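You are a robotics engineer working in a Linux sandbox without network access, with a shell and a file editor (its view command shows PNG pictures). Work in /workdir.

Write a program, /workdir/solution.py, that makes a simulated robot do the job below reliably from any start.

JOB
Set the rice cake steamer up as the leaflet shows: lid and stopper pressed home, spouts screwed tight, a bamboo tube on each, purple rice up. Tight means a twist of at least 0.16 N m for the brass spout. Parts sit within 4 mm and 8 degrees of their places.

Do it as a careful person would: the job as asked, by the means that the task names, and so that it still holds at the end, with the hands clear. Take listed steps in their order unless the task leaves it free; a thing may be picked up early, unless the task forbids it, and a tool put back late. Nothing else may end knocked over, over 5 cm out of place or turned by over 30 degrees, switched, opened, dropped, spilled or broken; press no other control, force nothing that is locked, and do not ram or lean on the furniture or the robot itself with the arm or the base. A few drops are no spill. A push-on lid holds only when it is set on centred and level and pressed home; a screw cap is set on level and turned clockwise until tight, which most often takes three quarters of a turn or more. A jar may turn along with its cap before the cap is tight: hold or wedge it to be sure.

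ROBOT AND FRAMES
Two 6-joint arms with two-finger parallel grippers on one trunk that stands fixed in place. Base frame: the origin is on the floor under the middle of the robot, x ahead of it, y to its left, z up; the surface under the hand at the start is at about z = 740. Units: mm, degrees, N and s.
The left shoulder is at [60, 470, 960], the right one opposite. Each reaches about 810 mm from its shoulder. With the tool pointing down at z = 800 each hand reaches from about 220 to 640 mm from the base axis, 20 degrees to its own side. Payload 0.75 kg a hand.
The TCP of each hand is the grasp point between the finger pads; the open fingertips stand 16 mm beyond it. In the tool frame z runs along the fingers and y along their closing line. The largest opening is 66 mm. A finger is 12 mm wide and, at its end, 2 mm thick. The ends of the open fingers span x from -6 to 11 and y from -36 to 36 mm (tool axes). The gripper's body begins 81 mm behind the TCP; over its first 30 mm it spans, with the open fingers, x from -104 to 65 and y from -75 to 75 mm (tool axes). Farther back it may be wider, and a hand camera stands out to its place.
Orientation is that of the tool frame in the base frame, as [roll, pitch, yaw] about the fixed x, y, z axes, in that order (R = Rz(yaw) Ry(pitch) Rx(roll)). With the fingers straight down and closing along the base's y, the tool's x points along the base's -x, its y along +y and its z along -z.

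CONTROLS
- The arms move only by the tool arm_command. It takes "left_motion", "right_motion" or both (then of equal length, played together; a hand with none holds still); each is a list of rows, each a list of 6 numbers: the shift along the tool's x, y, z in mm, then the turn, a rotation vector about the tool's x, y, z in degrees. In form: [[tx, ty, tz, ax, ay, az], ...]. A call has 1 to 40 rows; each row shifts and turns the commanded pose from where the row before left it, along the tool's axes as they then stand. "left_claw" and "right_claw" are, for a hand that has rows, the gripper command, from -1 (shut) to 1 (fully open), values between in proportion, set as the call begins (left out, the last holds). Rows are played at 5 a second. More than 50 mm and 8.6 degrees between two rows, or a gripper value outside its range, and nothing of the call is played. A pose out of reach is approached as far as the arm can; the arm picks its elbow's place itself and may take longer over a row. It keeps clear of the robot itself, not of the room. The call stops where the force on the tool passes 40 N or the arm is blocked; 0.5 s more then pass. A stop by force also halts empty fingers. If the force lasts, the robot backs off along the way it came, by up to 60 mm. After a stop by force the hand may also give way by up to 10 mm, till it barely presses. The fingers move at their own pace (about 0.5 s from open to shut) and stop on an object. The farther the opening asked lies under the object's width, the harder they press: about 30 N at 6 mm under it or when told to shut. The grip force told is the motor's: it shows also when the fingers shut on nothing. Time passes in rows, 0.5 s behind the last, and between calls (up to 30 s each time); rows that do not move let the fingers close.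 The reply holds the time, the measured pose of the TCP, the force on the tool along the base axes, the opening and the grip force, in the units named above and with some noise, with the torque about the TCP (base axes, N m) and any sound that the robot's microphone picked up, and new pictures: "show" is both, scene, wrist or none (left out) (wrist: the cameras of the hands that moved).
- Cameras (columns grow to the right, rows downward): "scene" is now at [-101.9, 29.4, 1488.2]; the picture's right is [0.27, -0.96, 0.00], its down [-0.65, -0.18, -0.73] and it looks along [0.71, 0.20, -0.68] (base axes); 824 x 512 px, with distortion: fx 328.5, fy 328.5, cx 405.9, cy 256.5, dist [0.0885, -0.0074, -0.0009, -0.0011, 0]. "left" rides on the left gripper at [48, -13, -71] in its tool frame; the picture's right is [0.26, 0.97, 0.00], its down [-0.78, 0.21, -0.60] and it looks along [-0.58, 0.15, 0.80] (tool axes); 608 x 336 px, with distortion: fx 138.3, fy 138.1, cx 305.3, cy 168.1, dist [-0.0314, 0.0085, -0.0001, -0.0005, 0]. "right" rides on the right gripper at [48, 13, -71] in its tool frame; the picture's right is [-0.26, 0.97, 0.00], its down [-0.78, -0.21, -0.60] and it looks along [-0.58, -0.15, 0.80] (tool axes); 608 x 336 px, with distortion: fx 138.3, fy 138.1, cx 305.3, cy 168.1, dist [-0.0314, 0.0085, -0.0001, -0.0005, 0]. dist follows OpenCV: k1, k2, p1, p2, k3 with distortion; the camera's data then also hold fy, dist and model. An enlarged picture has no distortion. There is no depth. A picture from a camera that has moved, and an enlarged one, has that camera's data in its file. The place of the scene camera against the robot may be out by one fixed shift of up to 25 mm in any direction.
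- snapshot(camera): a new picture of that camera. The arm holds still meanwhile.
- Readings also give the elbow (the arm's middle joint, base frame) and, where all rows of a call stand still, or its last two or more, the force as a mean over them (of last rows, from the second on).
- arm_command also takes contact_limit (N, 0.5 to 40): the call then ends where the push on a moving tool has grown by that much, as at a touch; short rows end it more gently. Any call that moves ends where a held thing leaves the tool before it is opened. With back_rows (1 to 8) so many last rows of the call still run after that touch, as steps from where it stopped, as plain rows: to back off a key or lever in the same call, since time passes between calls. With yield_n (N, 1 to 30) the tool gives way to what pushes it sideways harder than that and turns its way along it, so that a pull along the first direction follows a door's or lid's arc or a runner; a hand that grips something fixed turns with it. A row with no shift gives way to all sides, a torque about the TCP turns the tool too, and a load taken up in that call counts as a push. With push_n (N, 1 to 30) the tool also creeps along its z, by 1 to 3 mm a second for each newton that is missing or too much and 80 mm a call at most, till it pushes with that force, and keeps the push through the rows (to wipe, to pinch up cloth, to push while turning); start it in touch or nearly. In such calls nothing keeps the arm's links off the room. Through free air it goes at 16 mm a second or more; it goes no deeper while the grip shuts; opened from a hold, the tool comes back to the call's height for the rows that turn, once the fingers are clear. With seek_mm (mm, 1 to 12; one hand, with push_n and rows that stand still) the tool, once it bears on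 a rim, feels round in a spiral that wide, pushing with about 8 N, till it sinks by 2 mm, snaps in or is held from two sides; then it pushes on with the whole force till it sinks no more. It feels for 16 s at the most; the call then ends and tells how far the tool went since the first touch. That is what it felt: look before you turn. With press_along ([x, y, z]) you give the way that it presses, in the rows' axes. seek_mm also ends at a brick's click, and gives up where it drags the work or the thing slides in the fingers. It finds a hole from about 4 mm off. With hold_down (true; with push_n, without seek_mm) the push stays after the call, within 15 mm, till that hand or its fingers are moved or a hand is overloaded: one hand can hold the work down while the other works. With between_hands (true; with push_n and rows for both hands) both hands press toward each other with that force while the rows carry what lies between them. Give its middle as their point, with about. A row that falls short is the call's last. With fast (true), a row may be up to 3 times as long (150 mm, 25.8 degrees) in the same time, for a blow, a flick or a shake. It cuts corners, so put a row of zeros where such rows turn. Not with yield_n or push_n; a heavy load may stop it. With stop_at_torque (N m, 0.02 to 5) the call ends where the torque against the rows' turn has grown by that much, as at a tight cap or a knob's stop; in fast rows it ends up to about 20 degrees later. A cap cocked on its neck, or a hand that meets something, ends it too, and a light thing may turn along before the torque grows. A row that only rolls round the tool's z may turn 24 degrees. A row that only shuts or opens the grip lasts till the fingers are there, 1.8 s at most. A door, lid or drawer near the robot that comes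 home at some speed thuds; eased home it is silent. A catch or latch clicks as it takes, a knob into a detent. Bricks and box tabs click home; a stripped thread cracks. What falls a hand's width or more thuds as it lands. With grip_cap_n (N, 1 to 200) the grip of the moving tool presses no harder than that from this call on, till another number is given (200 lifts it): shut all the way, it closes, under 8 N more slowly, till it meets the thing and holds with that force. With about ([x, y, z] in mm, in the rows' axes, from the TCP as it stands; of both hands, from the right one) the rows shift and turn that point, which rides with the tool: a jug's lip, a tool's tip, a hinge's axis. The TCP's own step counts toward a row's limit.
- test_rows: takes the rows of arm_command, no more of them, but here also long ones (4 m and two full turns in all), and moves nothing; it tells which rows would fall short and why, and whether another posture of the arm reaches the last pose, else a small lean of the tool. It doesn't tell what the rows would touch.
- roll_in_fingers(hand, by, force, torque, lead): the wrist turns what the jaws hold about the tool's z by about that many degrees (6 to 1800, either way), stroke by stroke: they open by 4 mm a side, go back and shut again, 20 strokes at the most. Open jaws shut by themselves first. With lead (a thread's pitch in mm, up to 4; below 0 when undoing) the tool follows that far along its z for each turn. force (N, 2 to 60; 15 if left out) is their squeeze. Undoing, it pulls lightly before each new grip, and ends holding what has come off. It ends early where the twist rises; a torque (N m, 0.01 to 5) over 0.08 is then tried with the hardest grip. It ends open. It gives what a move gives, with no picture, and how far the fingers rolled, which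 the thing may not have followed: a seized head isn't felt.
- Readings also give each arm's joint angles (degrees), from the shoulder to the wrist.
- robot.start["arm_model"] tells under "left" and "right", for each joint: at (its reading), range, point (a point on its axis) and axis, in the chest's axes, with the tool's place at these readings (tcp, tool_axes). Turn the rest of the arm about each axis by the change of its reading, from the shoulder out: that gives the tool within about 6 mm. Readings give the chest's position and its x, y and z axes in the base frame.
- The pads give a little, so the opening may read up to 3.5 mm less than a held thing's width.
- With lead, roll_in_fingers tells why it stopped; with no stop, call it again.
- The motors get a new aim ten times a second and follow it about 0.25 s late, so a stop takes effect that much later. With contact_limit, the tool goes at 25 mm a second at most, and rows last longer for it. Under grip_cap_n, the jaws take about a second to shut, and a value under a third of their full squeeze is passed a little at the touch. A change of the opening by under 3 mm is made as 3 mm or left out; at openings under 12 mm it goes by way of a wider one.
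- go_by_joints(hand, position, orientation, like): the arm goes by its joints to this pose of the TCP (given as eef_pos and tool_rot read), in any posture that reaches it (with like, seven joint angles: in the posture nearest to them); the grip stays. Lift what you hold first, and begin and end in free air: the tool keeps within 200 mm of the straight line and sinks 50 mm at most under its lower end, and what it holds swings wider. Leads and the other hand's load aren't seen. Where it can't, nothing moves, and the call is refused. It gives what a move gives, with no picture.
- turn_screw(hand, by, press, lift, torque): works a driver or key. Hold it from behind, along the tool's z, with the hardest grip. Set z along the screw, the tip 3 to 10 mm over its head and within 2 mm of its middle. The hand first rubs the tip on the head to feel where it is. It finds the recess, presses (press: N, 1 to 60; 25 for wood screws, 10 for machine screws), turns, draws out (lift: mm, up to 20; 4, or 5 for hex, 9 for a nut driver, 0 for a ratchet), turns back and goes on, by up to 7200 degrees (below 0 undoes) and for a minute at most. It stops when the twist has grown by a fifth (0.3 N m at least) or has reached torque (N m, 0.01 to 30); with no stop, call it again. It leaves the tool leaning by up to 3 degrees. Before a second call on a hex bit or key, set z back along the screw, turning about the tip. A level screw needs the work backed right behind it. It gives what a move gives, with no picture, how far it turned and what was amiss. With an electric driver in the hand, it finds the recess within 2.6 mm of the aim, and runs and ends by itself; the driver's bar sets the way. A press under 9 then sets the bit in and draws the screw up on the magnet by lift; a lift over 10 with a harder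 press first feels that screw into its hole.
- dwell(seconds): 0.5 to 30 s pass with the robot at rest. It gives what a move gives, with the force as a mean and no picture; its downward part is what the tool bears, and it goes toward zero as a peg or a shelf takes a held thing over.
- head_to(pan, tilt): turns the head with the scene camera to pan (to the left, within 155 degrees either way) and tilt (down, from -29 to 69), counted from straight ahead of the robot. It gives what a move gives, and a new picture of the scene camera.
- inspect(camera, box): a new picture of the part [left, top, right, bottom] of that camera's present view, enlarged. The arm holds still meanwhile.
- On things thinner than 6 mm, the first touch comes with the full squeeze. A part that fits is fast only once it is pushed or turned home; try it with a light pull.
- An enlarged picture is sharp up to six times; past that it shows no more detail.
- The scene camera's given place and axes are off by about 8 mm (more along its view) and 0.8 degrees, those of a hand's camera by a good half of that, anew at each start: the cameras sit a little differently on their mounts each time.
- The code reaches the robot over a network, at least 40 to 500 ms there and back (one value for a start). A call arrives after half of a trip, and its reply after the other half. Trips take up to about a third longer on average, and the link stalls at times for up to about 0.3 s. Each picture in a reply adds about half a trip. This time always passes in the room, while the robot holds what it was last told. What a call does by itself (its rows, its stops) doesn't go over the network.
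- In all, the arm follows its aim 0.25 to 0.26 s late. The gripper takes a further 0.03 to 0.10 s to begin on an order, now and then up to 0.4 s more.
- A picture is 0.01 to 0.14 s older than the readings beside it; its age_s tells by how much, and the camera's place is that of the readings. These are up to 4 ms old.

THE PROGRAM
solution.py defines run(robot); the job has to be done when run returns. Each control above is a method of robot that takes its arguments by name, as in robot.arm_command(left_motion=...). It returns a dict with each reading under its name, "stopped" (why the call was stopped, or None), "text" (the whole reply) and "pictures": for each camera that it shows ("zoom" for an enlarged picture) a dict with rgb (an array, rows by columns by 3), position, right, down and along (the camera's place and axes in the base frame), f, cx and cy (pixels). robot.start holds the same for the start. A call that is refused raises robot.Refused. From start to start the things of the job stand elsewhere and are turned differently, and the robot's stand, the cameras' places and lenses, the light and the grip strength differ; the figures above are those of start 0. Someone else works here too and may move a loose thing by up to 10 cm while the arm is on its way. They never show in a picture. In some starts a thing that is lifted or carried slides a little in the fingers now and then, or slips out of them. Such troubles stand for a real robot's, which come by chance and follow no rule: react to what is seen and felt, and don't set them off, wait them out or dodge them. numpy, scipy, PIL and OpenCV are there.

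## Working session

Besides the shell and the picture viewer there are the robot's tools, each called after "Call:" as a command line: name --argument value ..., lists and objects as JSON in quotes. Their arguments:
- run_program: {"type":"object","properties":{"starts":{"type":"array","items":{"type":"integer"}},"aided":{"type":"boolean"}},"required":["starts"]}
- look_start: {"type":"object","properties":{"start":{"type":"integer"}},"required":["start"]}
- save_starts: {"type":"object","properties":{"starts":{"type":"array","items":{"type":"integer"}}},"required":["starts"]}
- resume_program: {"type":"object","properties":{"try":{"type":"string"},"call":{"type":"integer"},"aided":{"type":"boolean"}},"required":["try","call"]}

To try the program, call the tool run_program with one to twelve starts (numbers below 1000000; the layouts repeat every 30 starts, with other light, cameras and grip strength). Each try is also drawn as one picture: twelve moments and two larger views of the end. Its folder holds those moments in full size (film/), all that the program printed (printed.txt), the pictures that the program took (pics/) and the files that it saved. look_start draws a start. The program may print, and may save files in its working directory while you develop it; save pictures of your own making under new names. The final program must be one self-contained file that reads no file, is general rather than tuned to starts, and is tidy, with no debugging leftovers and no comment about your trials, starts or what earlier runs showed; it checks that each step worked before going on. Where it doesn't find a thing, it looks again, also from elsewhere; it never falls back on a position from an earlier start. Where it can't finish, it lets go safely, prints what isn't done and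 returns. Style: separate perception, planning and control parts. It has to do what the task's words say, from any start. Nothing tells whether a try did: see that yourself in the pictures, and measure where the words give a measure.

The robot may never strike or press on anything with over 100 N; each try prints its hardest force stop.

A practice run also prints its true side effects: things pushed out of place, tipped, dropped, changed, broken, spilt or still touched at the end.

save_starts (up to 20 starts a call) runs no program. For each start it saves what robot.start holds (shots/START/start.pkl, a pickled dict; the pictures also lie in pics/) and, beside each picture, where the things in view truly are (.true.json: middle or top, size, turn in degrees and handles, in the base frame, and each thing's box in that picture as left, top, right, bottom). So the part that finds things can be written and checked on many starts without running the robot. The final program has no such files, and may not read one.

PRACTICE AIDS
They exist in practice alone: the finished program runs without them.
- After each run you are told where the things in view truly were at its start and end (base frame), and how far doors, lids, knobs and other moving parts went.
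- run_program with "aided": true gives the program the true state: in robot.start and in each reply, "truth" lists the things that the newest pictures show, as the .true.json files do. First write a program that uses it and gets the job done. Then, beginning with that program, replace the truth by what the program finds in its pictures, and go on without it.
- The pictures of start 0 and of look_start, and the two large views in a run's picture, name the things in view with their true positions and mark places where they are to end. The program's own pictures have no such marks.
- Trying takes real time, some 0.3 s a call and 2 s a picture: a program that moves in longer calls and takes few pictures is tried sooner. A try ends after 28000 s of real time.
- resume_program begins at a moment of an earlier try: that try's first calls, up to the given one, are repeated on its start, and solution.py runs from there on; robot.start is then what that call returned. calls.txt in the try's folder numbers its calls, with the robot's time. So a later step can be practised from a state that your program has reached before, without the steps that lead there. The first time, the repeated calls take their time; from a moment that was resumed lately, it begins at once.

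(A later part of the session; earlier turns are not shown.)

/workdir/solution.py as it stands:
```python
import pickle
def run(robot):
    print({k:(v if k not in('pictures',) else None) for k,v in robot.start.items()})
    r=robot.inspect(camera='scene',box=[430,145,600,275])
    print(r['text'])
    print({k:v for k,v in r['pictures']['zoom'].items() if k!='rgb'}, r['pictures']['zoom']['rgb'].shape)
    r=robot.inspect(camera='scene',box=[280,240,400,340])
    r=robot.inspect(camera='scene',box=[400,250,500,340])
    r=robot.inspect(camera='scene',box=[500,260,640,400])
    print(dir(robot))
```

View /workdir/viz/ov0.png

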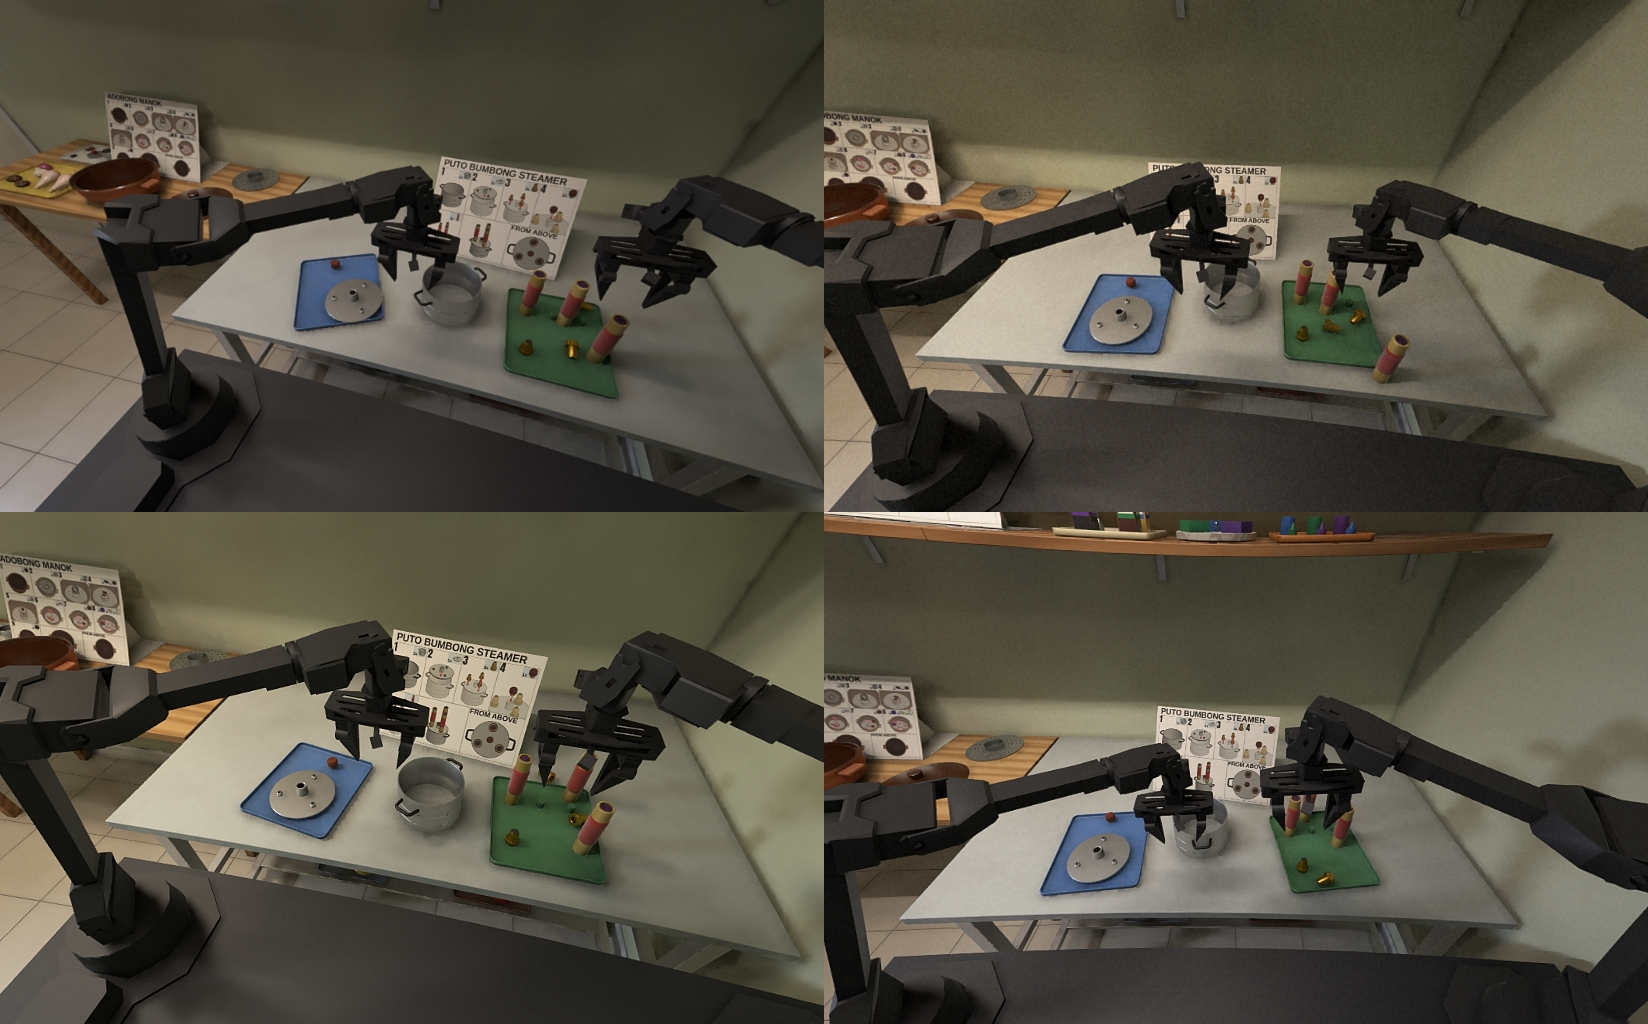

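View /workdir/viz/ov4.png

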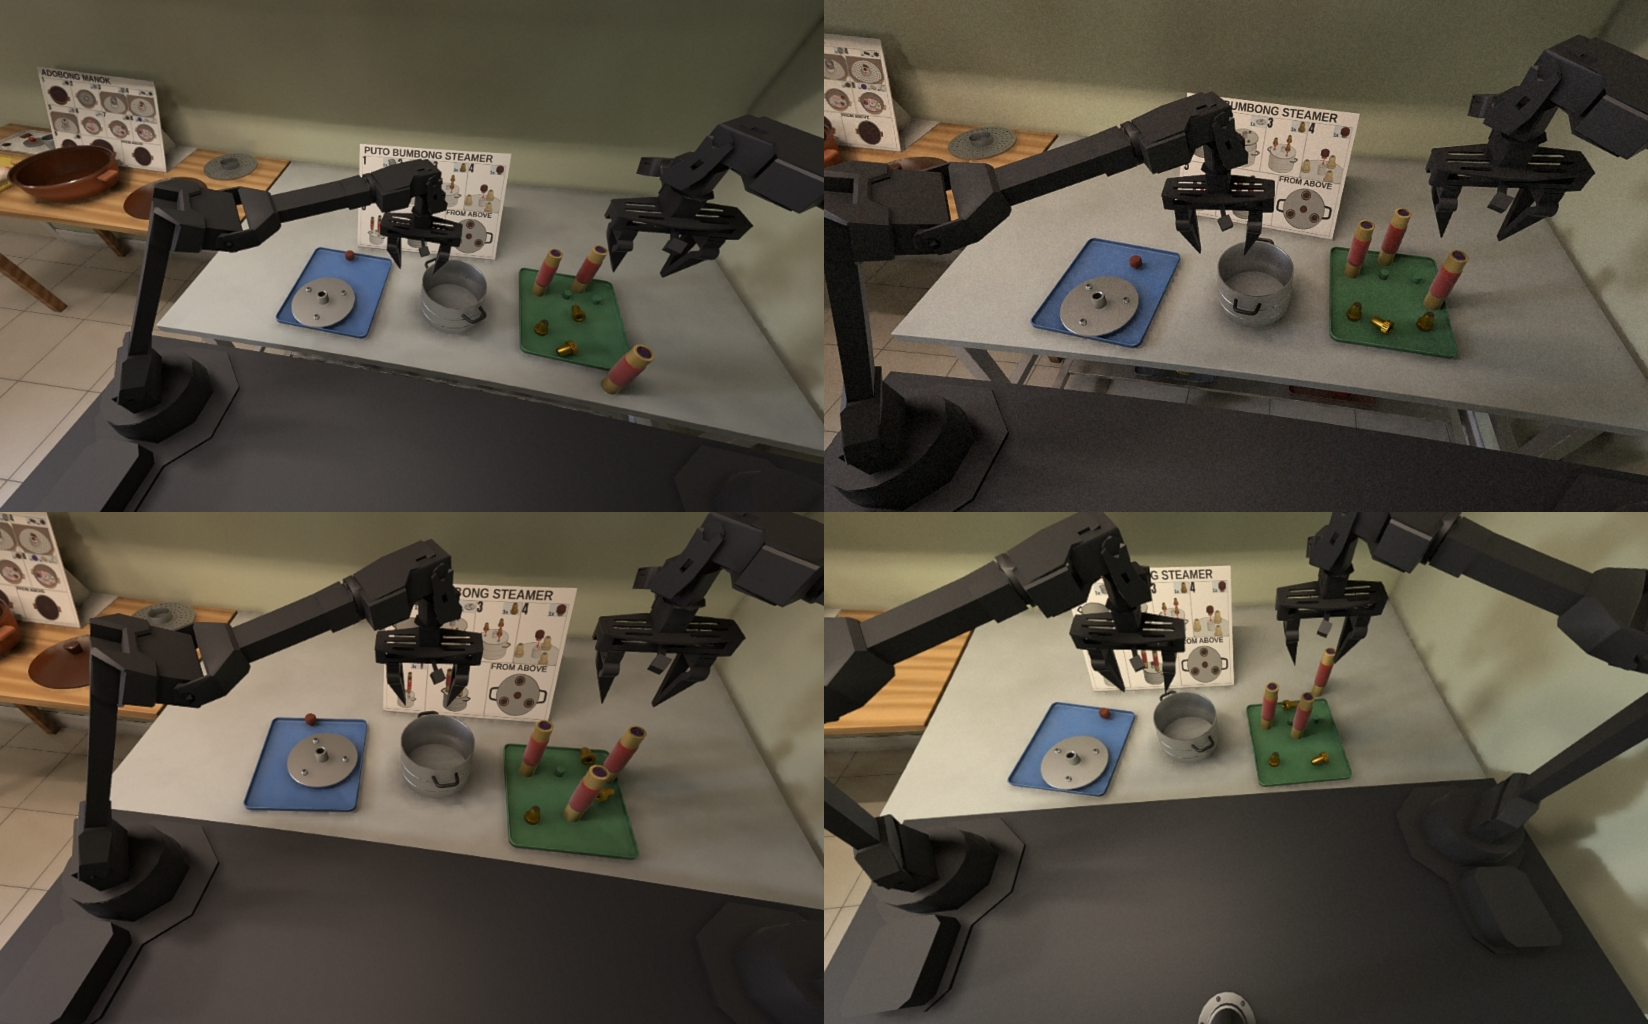

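View /workdir/viz/ov12.png

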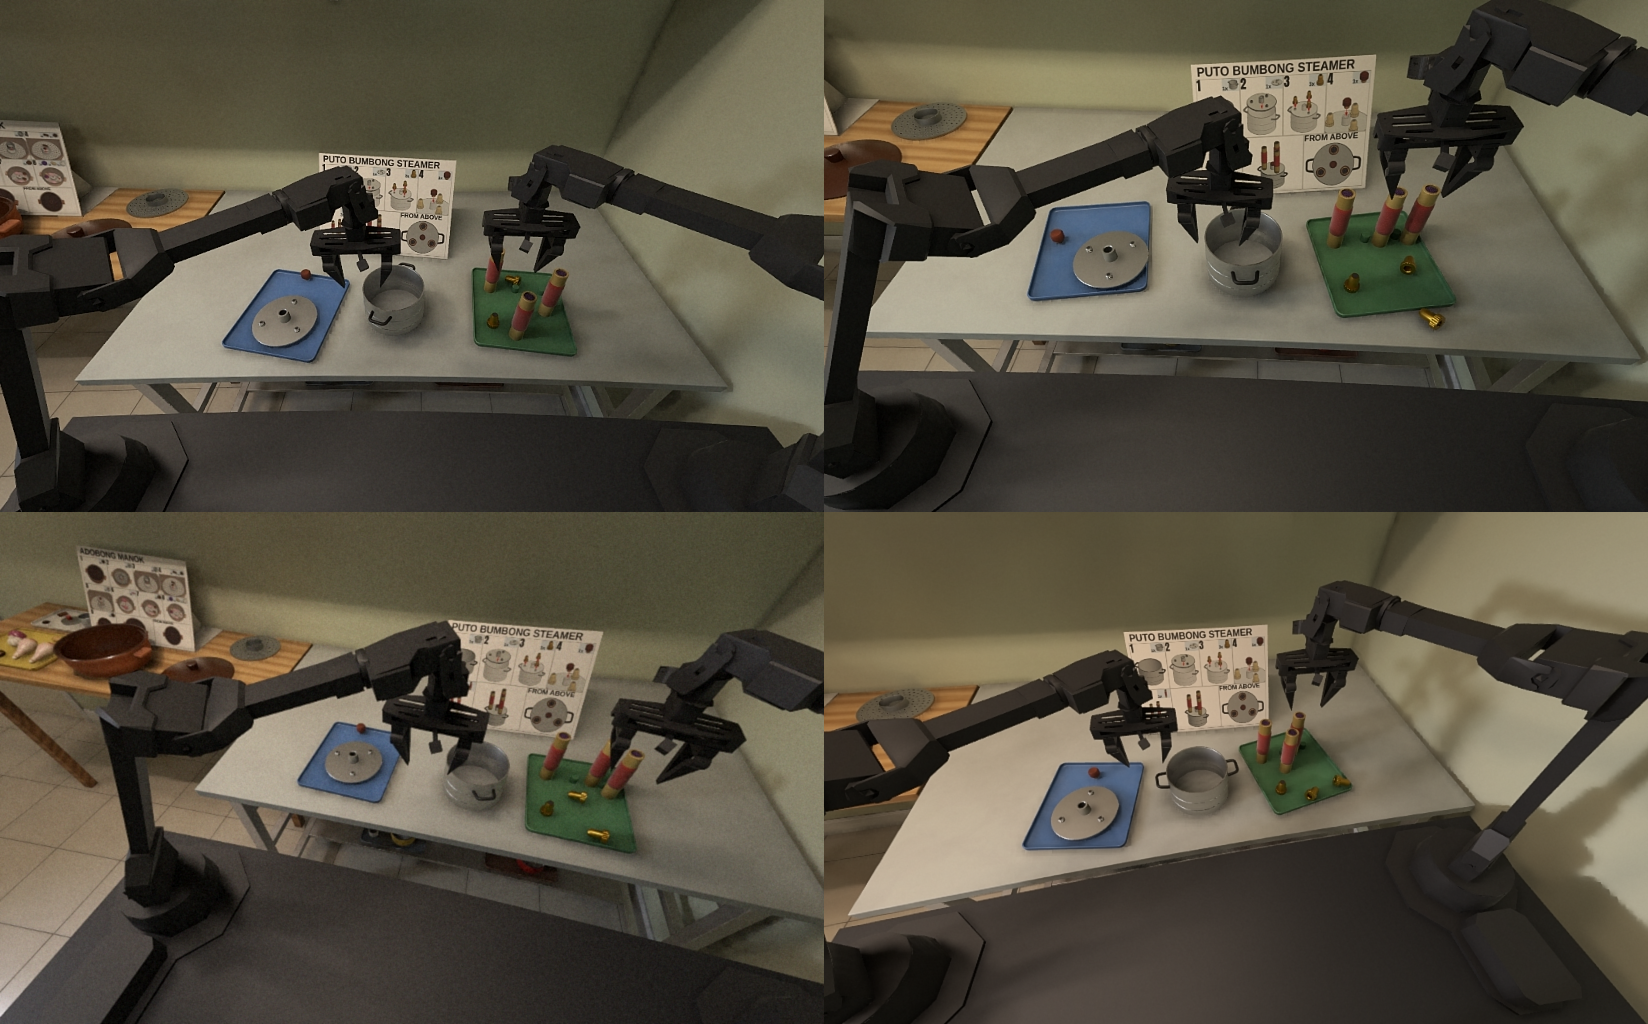

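```bash
mkdir -p /workdir/dev && cd /workdir/dev && cat > kin.py <<'EOF'
import numpy as np
from scipy.spatial.transform import Rotation as Rot
SIDE={'left':1.0,'right':-1.0}
UPPER=np.array([60.0,0,300.0]); FORE=300.0; HAND=199.8
LIM=np.array([[-175,175],[-104,70],[2,178],[-175,175],[-105,126],[-175,175]],float)
def rz(a):
    a=np.radians(a);c,s=np.cos(a),np.sin(a);return np.array([[c,-s,0],[s,c,0],[0,0,1.]])
def ry(a):
    a=np.radians(a);c,s=np.cos(a),np.sin(a);return np.array([[c,0,s],[0,1.,0],[-s,0,c]])
def rx(a):
    a=np.radians(a);c,s=np.cos(a),np.sin(a);return np.array([[1.,0,0],[0,c,-s],[0,s,c]])
def rpy(v): return rz(v[2])@ry(v[1])@rx(v[0])
def to_rpy(R): return Rot.from_matrix(R).as_euler('xyz',degrees=True)
def rexp(v): return Rot.from_rotvec(np.asarray(v,float),degrees=True).as_matrix()
def rlog(R): return Rot.from_matrix(R).as_rotvec(degrees=True)
def pose(p,R=None):
    T=np.eye(4);T[:3,3]=p
    if R is not None:T[:3,:3]=R
    return T
def inv(T):
    return pose(-T[:3,:3].T@T[:3,3],T[:3,:3].T)
def shoulder(h): return np.array([60,470*SIDE[h],960.])
def canon(h,q7):
    s=-SIDE[h]; return np.array([s*q7[0],q7[1],q7[3],s*q7[4],q7[5],s*q7[6]])
def uncanon(h,q):
    s=-SIDE[h]; return [s*q[0],q[1],0.,q[2],s*q[3],q[4],s*q[5]]
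def fk(h,q):
    R=rz(q[0])@ry(q[1]); e=shoulder(h)+R@UPPER
    R=R@ry(q[2]); w=e+R[:,2]*FORE
    R=R@rz(q[3])@ry(q[4])@rz(q[5])
    return pose(w+R[:,2]*HAND,R)
def ik(h,T):
    w=T[:3,3]-T[:3,2]*HAND-shoulder(h)
    q0=np.degrees(np.arctan2(w[1],w[0])); r=np.hypot(w[0],w[1]); d=np.hypot(r,w[2])
    L=np.linalg.norm(UPPER); off=np.degrees(np.arctan2(UPPER[0],UPPER[2]))
    c=(d*d-L*L-FORE*FORE)/(2*L*FORE)
    if abs(c)>1: return []
    b=np.arccos(c)
    q1=np.degrees(np.arctan2(r,w[2])-np.arctan2(FORE*np.sin(b),L+FORE*c))-off
    q2=np.degrees(b)+off
    M=(rz(q0)@ry(q1+q2)).T@T[:3,:3]
    out=[]
    for s in (1,-1):
        q4=s*np.degrees(np.arccos(np.clip(M[2,2],-1,1)))
        q3=np.degrees(np.arctan2(s*M[1,2],s*M[0,2])); q5=np.degrees(np.arctan2(s*M[2,1],-s*M[2,0]))
        q=np.array([q0,q1,q2,q3,q4,q5])
        if np.all(q>=LIM[:,0]) and np.all(q<=LIM[:,1]): out.append(q)
    return out
def tool_R(head=0,tilt=0,roll=0):
    "tool leaning by tilt from straight down towards heading head; roll 0: camera underneath"
    return rz(head)@ry(180-tilt)@rz(roll)
EOF
cat > rig.py <<'EOF'
import pickle,time
class Log:
    def __init__(s,robot):
        s.r=robot; s.log=[]; s.last=robot.start; s.add('start',{},robot.start); s.Refused=robot.Refused; s.start=robot.start
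    def add(s,n,kw,r):
        d={k:v for k,v in r.items() if k!='pictures'}
        d['pictures']={k:{a:b for a,b in v.items() if a!='rgb'} for k,v in (r.get('pictures') or {}).items()}
        s.log.append((n,kw,d))
        with open('log.pkl','ab') as f: pickle.dump((n,kw,d),f)
    def __getattr__(s,n):
        def f(**kw):
            r=getattr(s.r,n)(**kw); s.add(n,kw,r)
            if 'left_eef_pos' in r: s.last=r
            return r
        return f
class Rig:
    def __init__(s,robot):
        s.r=Log(robot); s.cmd={h:s.read(h) for h in SIDE}
    def read(s,h):
        r=s.r.last; return pose(r[h+'_eef_pos'],rpy(r[h+'_tool_rot']))
    def q(s,h): return canon(h,s.r.last[h+'_joint angles'])
    def rows(s,A,B,mm=25,deg=6):
        dp=B[:3,3]-A[:3,3]; w=rlog(A[:3,:3].T@B[:3,:3])
        n=int(max(1,np.ceil(np.linalg.norm(dp)/mm),np.ceil(np.linalg.norm(w)/deg)))
        return [[*(A[:3,:3]@rexp(w*i/n)).T@dp/n,*(w/n)] for i in range(n)]
    def go(s,h,T,claw=None,mm=25,deg=6,still=0,**kw):
        rows=s.rows(s.cmd[h],T,mm,deg)+[[0]*6]*still
        rows=[[float(x) for x in r] for r in rows]
        if claw is not None: kw[h+'_claw']=claw
        for i in range(0,len(rows),40):
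            r=s.r.arm_command(**{h+'_motion':rows[i:i+40]},**kw)
            if r['stopped']: break
        s.cmd[h]=T.copy()
        if r['stopped']: s.cmd[h]=s.read(h)
        s.say(h,r,T); return r
    def say(s,h,r,T=None):
        M=s.read(h); e=''
        if T is not None: e=f"err {np.round(M[:3,3]-T[:3,3],1)} {np.round(rlog(M[:3,:3]@T[:3,:3].T),1)}"
        print(len(s.r.log)-1,h[0],f"t{r['t']:.1f}",np.round(M[:3,3],1),e,'F',r[h+'_force'],'T',r[h+'_ft_torque'],'gap',r[h+'_finger_gap'],r[h+'_grip_force'],r['stopped'] or '',extra(r))
    def truth(s,name):
        for n,k,d in s.r.log[::-1]:
            t=[o for o in d.get('truth',[]) if o['name']==name]
            if t: return t
def extra(r):
    ks=('t:','left_','right_','chest','head pan')
    return ' | '.join(l for l in r['text'].split('\n') if not l.startswith(ks))
def proj(c,P):
    d=np.asarray(P,float)-c['position']; z=d@c['along']; x=d@c['right']/z; y=d@c['down']/z
    if 'dist' in c:
        k1,k2,p1,p2,k3=c['dist']; r2=x*x+y*y; g=1+k1*r2+k2*r2*r2+k3*r2**3
        x,y=x*g+2*p1*x*y+p2*(r2+2*x*x),y*g+p1*(r2+2*y*y)+2*p2*x*y
    return np.stack([c['cx']+c['f']*x,c['cy']+c.get('fy',c['f'])*y],-1)
EOF
cat > mk.sh <<'EOF'
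#!/bin/bash
cd /workdir/dev; cat kin.py rig.py "$@" > ../solution.py
EOF
chmod +x mk.sh
cat > e1.py <<'EOF'
def run(robot):
    import os; print(os.getcwd(), time.time())
    g=Rig(robot); r=g.r
    for h in SIDE: print(h, np.round(fk(h,g.q(h))-g.read(h),2)[:3], ik(h,g.read(h)))
    g.go('left',pose([330,420,1030],tool_R()))
    g.go('right',pose([330,-450,1030],tool_R()))
    c=r.snapshot(camera='scene')['pictures']['scene']
    for o in robot.start['truth']:
        if 'tray' in o['name']: continue
        u,v=proj(c,o['centre']); r.inspect(camera='scene',box=[u-68,v-42,u+68,v+42])
    lid=np.array(g.truth('steamer lid')[0]['centre'])
    for d,R in [([0,0,150],tool_R()),([0,0,80],tool_R()),([0,0,80],tool_R(roll=90)),([0,0,80],tool_R(roll=-90)),([0,0,80],tool_R(roll=0)),([0,0,80],tool_R(tilt=30)),([-60,0,80],tool_R()),([60,0,80],tool_R())]:
        g.go('left',pose(lid+d,R),show='wrist')
        g.say('left',r.dwell(seconds=1),g.cmd['left'])
        r.inspect(camera='left',box=[154,85,454,251])
    print(time.time())
EOF
./mk.sh e1.py
```

```text
(no output)
```

Call:
run_program --starts '[0]' --aided true

```text
start 0: the program ran to its end; ended at 50 s after 36 calls; force stops 0; side effects: none; picture: runs/003_start0/film.png
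truly, at the start (base frame, mm): steamer boiler middle [518.0, 73.0, 792.0], turned -46.0 degrees; bamboo tube middle [550.0, -135.0, 819.0], turned 90.0 degrees; bamboo tube middle [452.0, -292.0, 819.0], turned -22.0 degrees; bamboo tube middle [541.0, -229.0, 819.0], turned 79.0 degrees; steamer lid middle [459.0, 338.0, 765.0], turned 16.0 degrees; cork stopper middle [571.0, 446.0, 758.0], turned 57.0 degrees; brass spout middle [425.0, -135.0, 764.0], turned 90.0 degrees; brass spout middle [449.0, -240.0, 757.0], turned 178.0 degrees; brass spout middle [604.0, -282.0, 757.0], turned -92.0 degrees; green tray middle [490.0, -205.0, 751.0], turned -90.0 degrees; blue tray middle [494.0, 399.0, 747.0], turned -66.0 degrees
truly, at the end (base frame, mm): steamer boiler middle [518.0, 73.0, 792.0], turned -46.0 degrees; bamboo tube middle [550.0, -135.0, 819.0], turned 90.0 degrees; bamboo tube middle [452.0, -292.0, 819.0], turned -22.0 degrees; bamboo tube middle [541.0, -229.0, 819.0], turned 79.0 degrees; steamer lid middle [459.0, 338.0, 765.0], turned 16.0 degrees; cork stopper middle [571.0, 446.0, 758.0], turned 57.0 degrees; brass spout middle [425.0, -135.0, 764.0], turned 90.0 degrees; brass spout middle [449.0, -240.0, 757.0], turned 178.0 degrees; brass spout middle [604.0, -282.0, 757.0], turned -92.0 degrees; blue tray middle [494.0, 399.0, 747.0], turned -66.0 degrees; green tray middle [490.0, -205.0, 751.0], turned -90.0 degrees
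 915.7] err [-4.6  1.8  0.7] [-0.4  0.6  0.2] F [-3.0, 1.3, -0.6] T [0.0, 0.07, -0.04] gap 66.0 0.0  left joints allow a turn about the tool's z of: [190.0, -150.0]
14 l t13.3 [455.3 339.4 915.5] err [-3.7  1.4  0.5] [-0.4  0.5  0.2] F [-2.6, 1.3, 0.9] T [0.0, 0.06, 0.01] gap 66.0 0.2  
16 l t14.9 [460.7 337.5 851.9] err [ 1.7 -0.5  6.9] [-0.6 -0.2  0.3] F [0.8, 0.7, 1.7] T [0.03, 0.07, -0.01] gap 66.0 0.1  left joints allow a turn about the tool's z of: [190.0, -150.0]
17 l t16.7 [460.2 337.3 850.8] err [ 1.2 -0.7  5.8] [-0.6 -0.2  0.2] F [1.3, 0.0, 1.3] T [0.06, 0.08, -0.03] gap 66.0 0.0  
19 l t21.0 [460.4 337.2 848.8] err [ 1.4 -0.8  3.8] [-0.6 -0.3  0.2] F [1.3, 0.3, 1.6] T [0.01, 0.06, -0.02] gap 66.0 0.1  left joints allow a turn about the tool's z of: [100.0, -240.0]
20 l t22.8 [460.1 337.2 848.3] err [ 1.1 -0.8  3.3] [-0.7 -0.3  0. ] F [1.0, -0.5, 1.4] T [0.05, 0.06, 0.01] gap 66.0 0.1  
22 l t29.8 [458.7 337.3 846.6] err [-0.3 -0.7  1.6] [-0.6 -0.1 -0.4] F [-1.1, 0.2, 0.0] T [0.0, -0.02, 0.02] gap 66.0 0.1  left joints allow a turn about the tool's z of: [280.0, -60.0]
23 l t31.7 [458.7 337.2 846.6] err [-0.3 -0.8  1.6] [-0.7 -0.1 -0.2] F [-1.1, 0.5, 0.3] T [0.0, -0.03, 0.0] gap 66.0 0.0  
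25 l t35.7 [458.1 337.  846.3] err [-0.9 -1.   1.3] [-0.7  0.1  0.3] F [-1.2, 0.3, -1.0] T [0.0, -0.09, -0.04] gap 66.0 0.0  left joints allow a turn about the tool's z of: [190.0, -150.0]
26 l t37.5 [458.2 337.  846.4] err [-0.8 -1.   1.4] [-0.7  0.1  0.1] F [-2.8, 1.5, -0.1] T [-0.04, -0.06, -0.02] gap 66.0 0.0  
28 l t39.6 [457.8 340.  837.5] err [-1.2  2.  -7.5] [-0.   1.1  0.3] F [3.7, -1.7, -1.5] T [0.07, 0.02, 0.07] gap 66.0 0.1  left joints allow a turn about the tool's z of: [230.0, -120.0]
29 l t41.5 [457.5 339.8 837.5] err [-1.5  1.8 -7.5] [-0.   1.1  0.2] F [1.6, -0.8, -0.7] T [0.04, 0.05, 0.04] gap 66.0 0.2  
31 l t43.6 [396.1 336.  847.6] err [-2.9 -2.   2.6] [-0.5 -0.4 -0.1] F [-3.0, 0.6, 0.5] T [-0.03, -0.06, 0.01] gap 66.0 0.1  left joints allow a turn about the tool's z of: [190.0, -150.0]
32 l t45.4 [396.5 336.  847.6] err [-2.5 -2.   2.6] [-0.8 -0.3 -0.1] F [-2.5, 0.7, -1.0] T [-0.03, -0.09, -0.01] gap 66.0 0.1  
34 l t47.5 [514.6 336.6 848. ] err [-4.4 -1.4  3. ] [-0.7  0.  -0.1] F [-2.1, 0.4, 0.6] T [-0.01, -0.1, -0.01] gap 66.0 0.1  left joints allow a turn about the tool's z of: [190.0, -160.0]
35 l t49.3 [516.1 336.6 848.1] err [-2.9 -1.4  3.1] [-0.7 -0.1 -0.1] F [-3.2, 1.4, 0.7] T [0.03, -0.06, -0.01] gap 66.0 0.1  
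1798443035.4661913
```

```bash
cd /workdir; head -c 2500 runs/003_start0/printed.txt; ls runs/003_start0 runs/003_start0/pics | tr '\n' ' '; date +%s
cat > dev/mont.py <<'EOF'
import sys,numpy as np
from PIL import Image,ImageDraw
def mont(files,out,cols=3,w=550):
    ims=[]
    for f in files:
        im=Image.open(f).convert('RGB') if isinstance(f,str) else Image.fromarray(f)
        im=im.resize((w,int(im.height*w/im.width)),Image.LANCZOS)
        if isinstance(f,str): ImageDraw.Draw(im).text((3,3),f.split('/')[-1],fill=(255,255,0))
        ims.append(im)
    h=max(i.height for i in ims); rows=(len(ims)+cols-1)//cols
    M=Image.new('RGB',(w*cols,h*rows))
    for k,i in enumerate(ims): M.paste(i,((k%cols)*w,(k//cols)*h))
    M.save(out)
if __name__=='__main__':
    mont(sys.argv[3:],'/workdir/viz/m.png',int(sys.argv[1]),int(sys.argv[2]))
EOF
python3 dev/mont.py 3 600 $(ls runs/003_start0/pics/*left.png runs/003_start0/pics/*zoom.png | sort | sed -n '11,19p')
```

```text
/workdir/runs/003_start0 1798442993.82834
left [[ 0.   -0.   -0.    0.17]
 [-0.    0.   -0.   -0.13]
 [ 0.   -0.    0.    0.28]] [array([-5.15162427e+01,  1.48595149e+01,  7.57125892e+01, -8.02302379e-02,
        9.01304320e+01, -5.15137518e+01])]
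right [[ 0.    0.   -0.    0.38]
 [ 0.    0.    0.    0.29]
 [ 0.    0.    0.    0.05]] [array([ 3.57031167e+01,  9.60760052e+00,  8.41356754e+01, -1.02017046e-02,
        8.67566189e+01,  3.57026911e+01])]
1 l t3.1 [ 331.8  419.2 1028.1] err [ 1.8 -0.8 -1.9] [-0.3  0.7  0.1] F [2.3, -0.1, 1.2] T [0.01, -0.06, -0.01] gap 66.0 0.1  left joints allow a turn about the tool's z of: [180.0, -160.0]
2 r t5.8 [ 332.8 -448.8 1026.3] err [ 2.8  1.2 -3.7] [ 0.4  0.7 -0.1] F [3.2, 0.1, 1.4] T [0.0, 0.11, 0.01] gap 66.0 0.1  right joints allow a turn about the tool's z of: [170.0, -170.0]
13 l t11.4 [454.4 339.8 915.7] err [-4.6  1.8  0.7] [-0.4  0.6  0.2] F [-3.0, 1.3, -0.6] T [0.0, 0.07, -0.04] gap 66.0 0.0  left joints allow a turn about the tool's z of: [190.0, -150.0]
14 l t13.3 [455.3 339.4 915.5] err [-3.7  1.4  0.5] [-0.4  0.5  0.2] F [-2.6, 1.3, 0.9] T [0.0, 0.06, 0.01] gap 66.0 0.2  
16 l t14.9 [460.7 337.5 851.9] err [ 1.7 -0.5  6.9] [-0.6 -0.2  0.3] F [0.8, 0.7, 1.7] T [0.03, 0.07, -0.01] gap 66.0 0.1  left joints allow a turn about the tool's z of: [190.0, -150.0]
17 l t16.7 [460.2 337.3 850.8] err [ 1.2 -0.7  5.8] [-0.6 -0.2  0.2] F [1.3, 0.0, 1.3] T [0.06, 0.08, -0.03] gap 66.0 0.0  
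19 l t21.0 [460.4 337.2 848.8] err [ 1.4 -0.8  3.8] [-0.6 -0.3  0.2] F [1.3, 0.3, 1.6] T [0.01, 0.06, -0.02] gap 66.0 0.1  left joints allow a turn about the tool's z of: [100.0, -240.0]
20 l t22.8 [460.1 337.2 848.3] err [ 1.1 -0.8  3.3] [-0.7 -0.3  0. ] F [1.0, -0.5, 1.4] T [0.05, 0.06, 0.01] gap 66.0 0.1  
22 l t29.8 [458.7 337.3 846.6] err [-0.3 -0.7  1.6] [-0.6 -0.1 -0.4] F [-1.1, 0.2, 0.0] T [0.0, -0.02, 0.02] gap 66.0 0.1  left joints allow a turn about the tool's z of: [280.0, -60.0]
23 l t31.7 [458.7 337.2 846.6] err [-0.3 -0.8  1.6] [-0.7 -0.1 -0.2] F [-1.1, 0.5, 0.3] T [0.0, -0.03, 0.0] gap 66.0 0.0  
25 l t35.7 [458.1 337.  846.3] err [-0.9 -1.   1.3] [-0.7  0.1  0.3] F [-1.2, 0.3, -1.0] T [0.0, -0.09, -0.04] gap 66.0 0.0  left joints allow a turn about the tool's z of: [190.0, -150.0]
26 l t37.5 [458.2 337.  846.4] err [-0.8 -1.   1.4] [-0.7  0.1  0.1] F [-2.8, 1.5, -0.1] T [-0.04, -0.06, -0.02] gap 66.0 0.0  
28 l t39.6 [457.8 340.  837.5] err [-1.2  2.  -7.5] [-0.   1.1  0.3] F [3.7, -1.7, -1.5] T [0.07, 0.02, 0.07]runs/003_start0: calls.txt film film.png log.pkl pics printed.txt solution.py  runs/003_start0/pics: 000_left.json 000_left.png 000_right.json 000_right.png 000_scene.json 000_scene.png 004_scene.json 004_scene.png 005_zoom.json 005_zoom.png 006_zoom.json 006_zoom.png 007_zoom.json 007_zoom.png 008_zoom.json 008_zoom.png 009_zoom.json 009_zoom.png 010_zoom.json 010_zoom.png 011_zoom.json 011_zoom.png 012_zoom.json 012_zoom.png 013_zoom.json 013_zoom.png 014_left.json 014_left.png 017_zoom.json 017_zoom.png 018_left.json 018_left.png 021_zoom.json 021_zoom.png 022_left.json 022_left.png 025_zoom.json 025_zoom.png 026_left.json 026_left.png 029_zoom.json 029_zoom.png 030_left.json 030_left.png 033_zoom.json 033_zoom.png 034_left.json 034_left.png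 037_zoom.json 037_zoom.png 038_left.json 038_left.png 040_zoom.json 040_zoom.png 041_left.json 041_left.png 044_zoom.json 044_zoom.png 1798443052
```

View /workdir/viz/m.png

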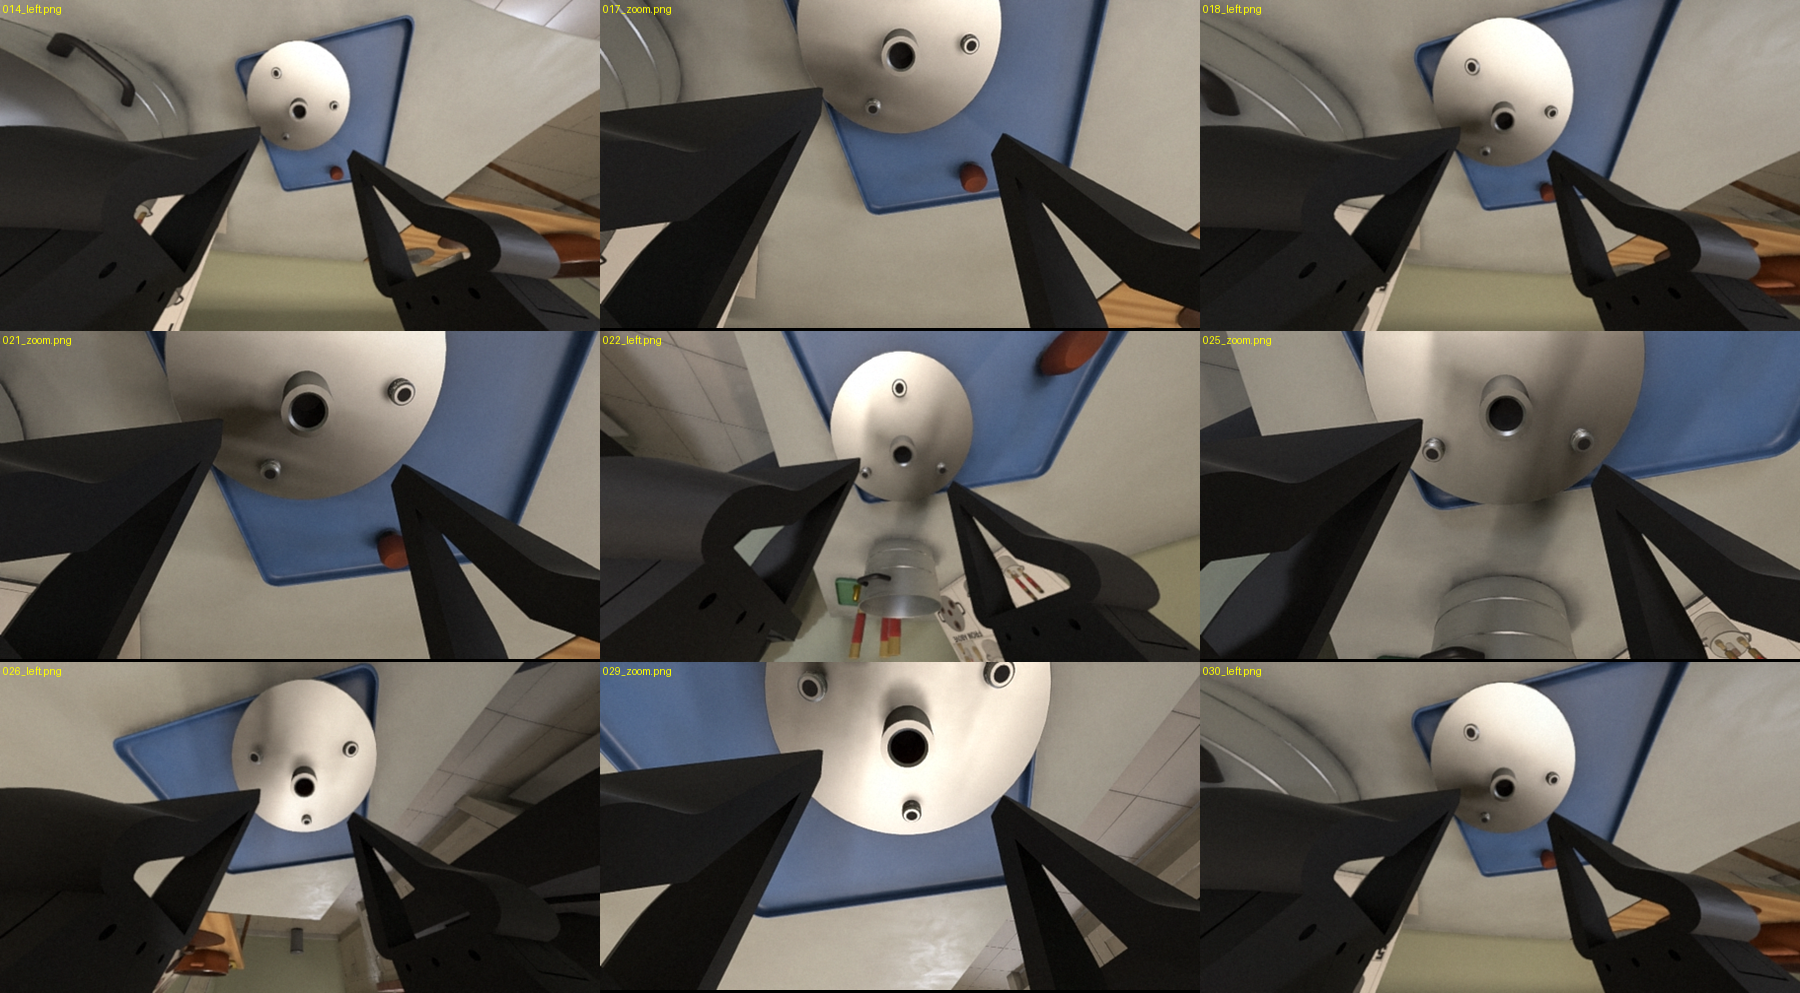

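```bash
cd /workdir; python3 dev/mont.py 2 824 runs/003_start0/pics/00{5,7,9}_zoom.png runs/003_start0/pics/01{0,1,2}_zoom.png; cat runs/003_start0/pics/{005_zoom,021_zoom,018_left}.json
```

```text
{"position": [-101.9, 29.4, 1488.2], "right": [0.2691, -0.9631, 0.0], "down": [-0.6534, -0.1826, -0.7347], "along": [0.7076, 0.1977, -0.6784], "f": 2005.9, "cx": 142.1, "cy": 40.9, "age_s": 0.093}{"position": [410.6, 323.4, 920.6], "right": [-0.26, 0.9655, -0.0109], "down": [0.7737, 0.2151, 0.596], "along": [0.5778, 0.1465, -0.803], "f": 268.7, "cx": 306.0, "cy": 166.4, "age_s": 0.084}{"position": [411.0, 323.7, 922.1], "right": [-0.26, 0.9656, -0.0115], "down": [0.7729, 0.2152, 0.5969], "along": [0.5788, 0.1463, -0.8022], "f": 138.3, "cx": 305.3, "cy": 168.1, "fy": 138.1, "dist": [-0.0314, 0.0085, -0.0001, -0.0005, 0], "model": "radial", "age_s": 0.089}
```

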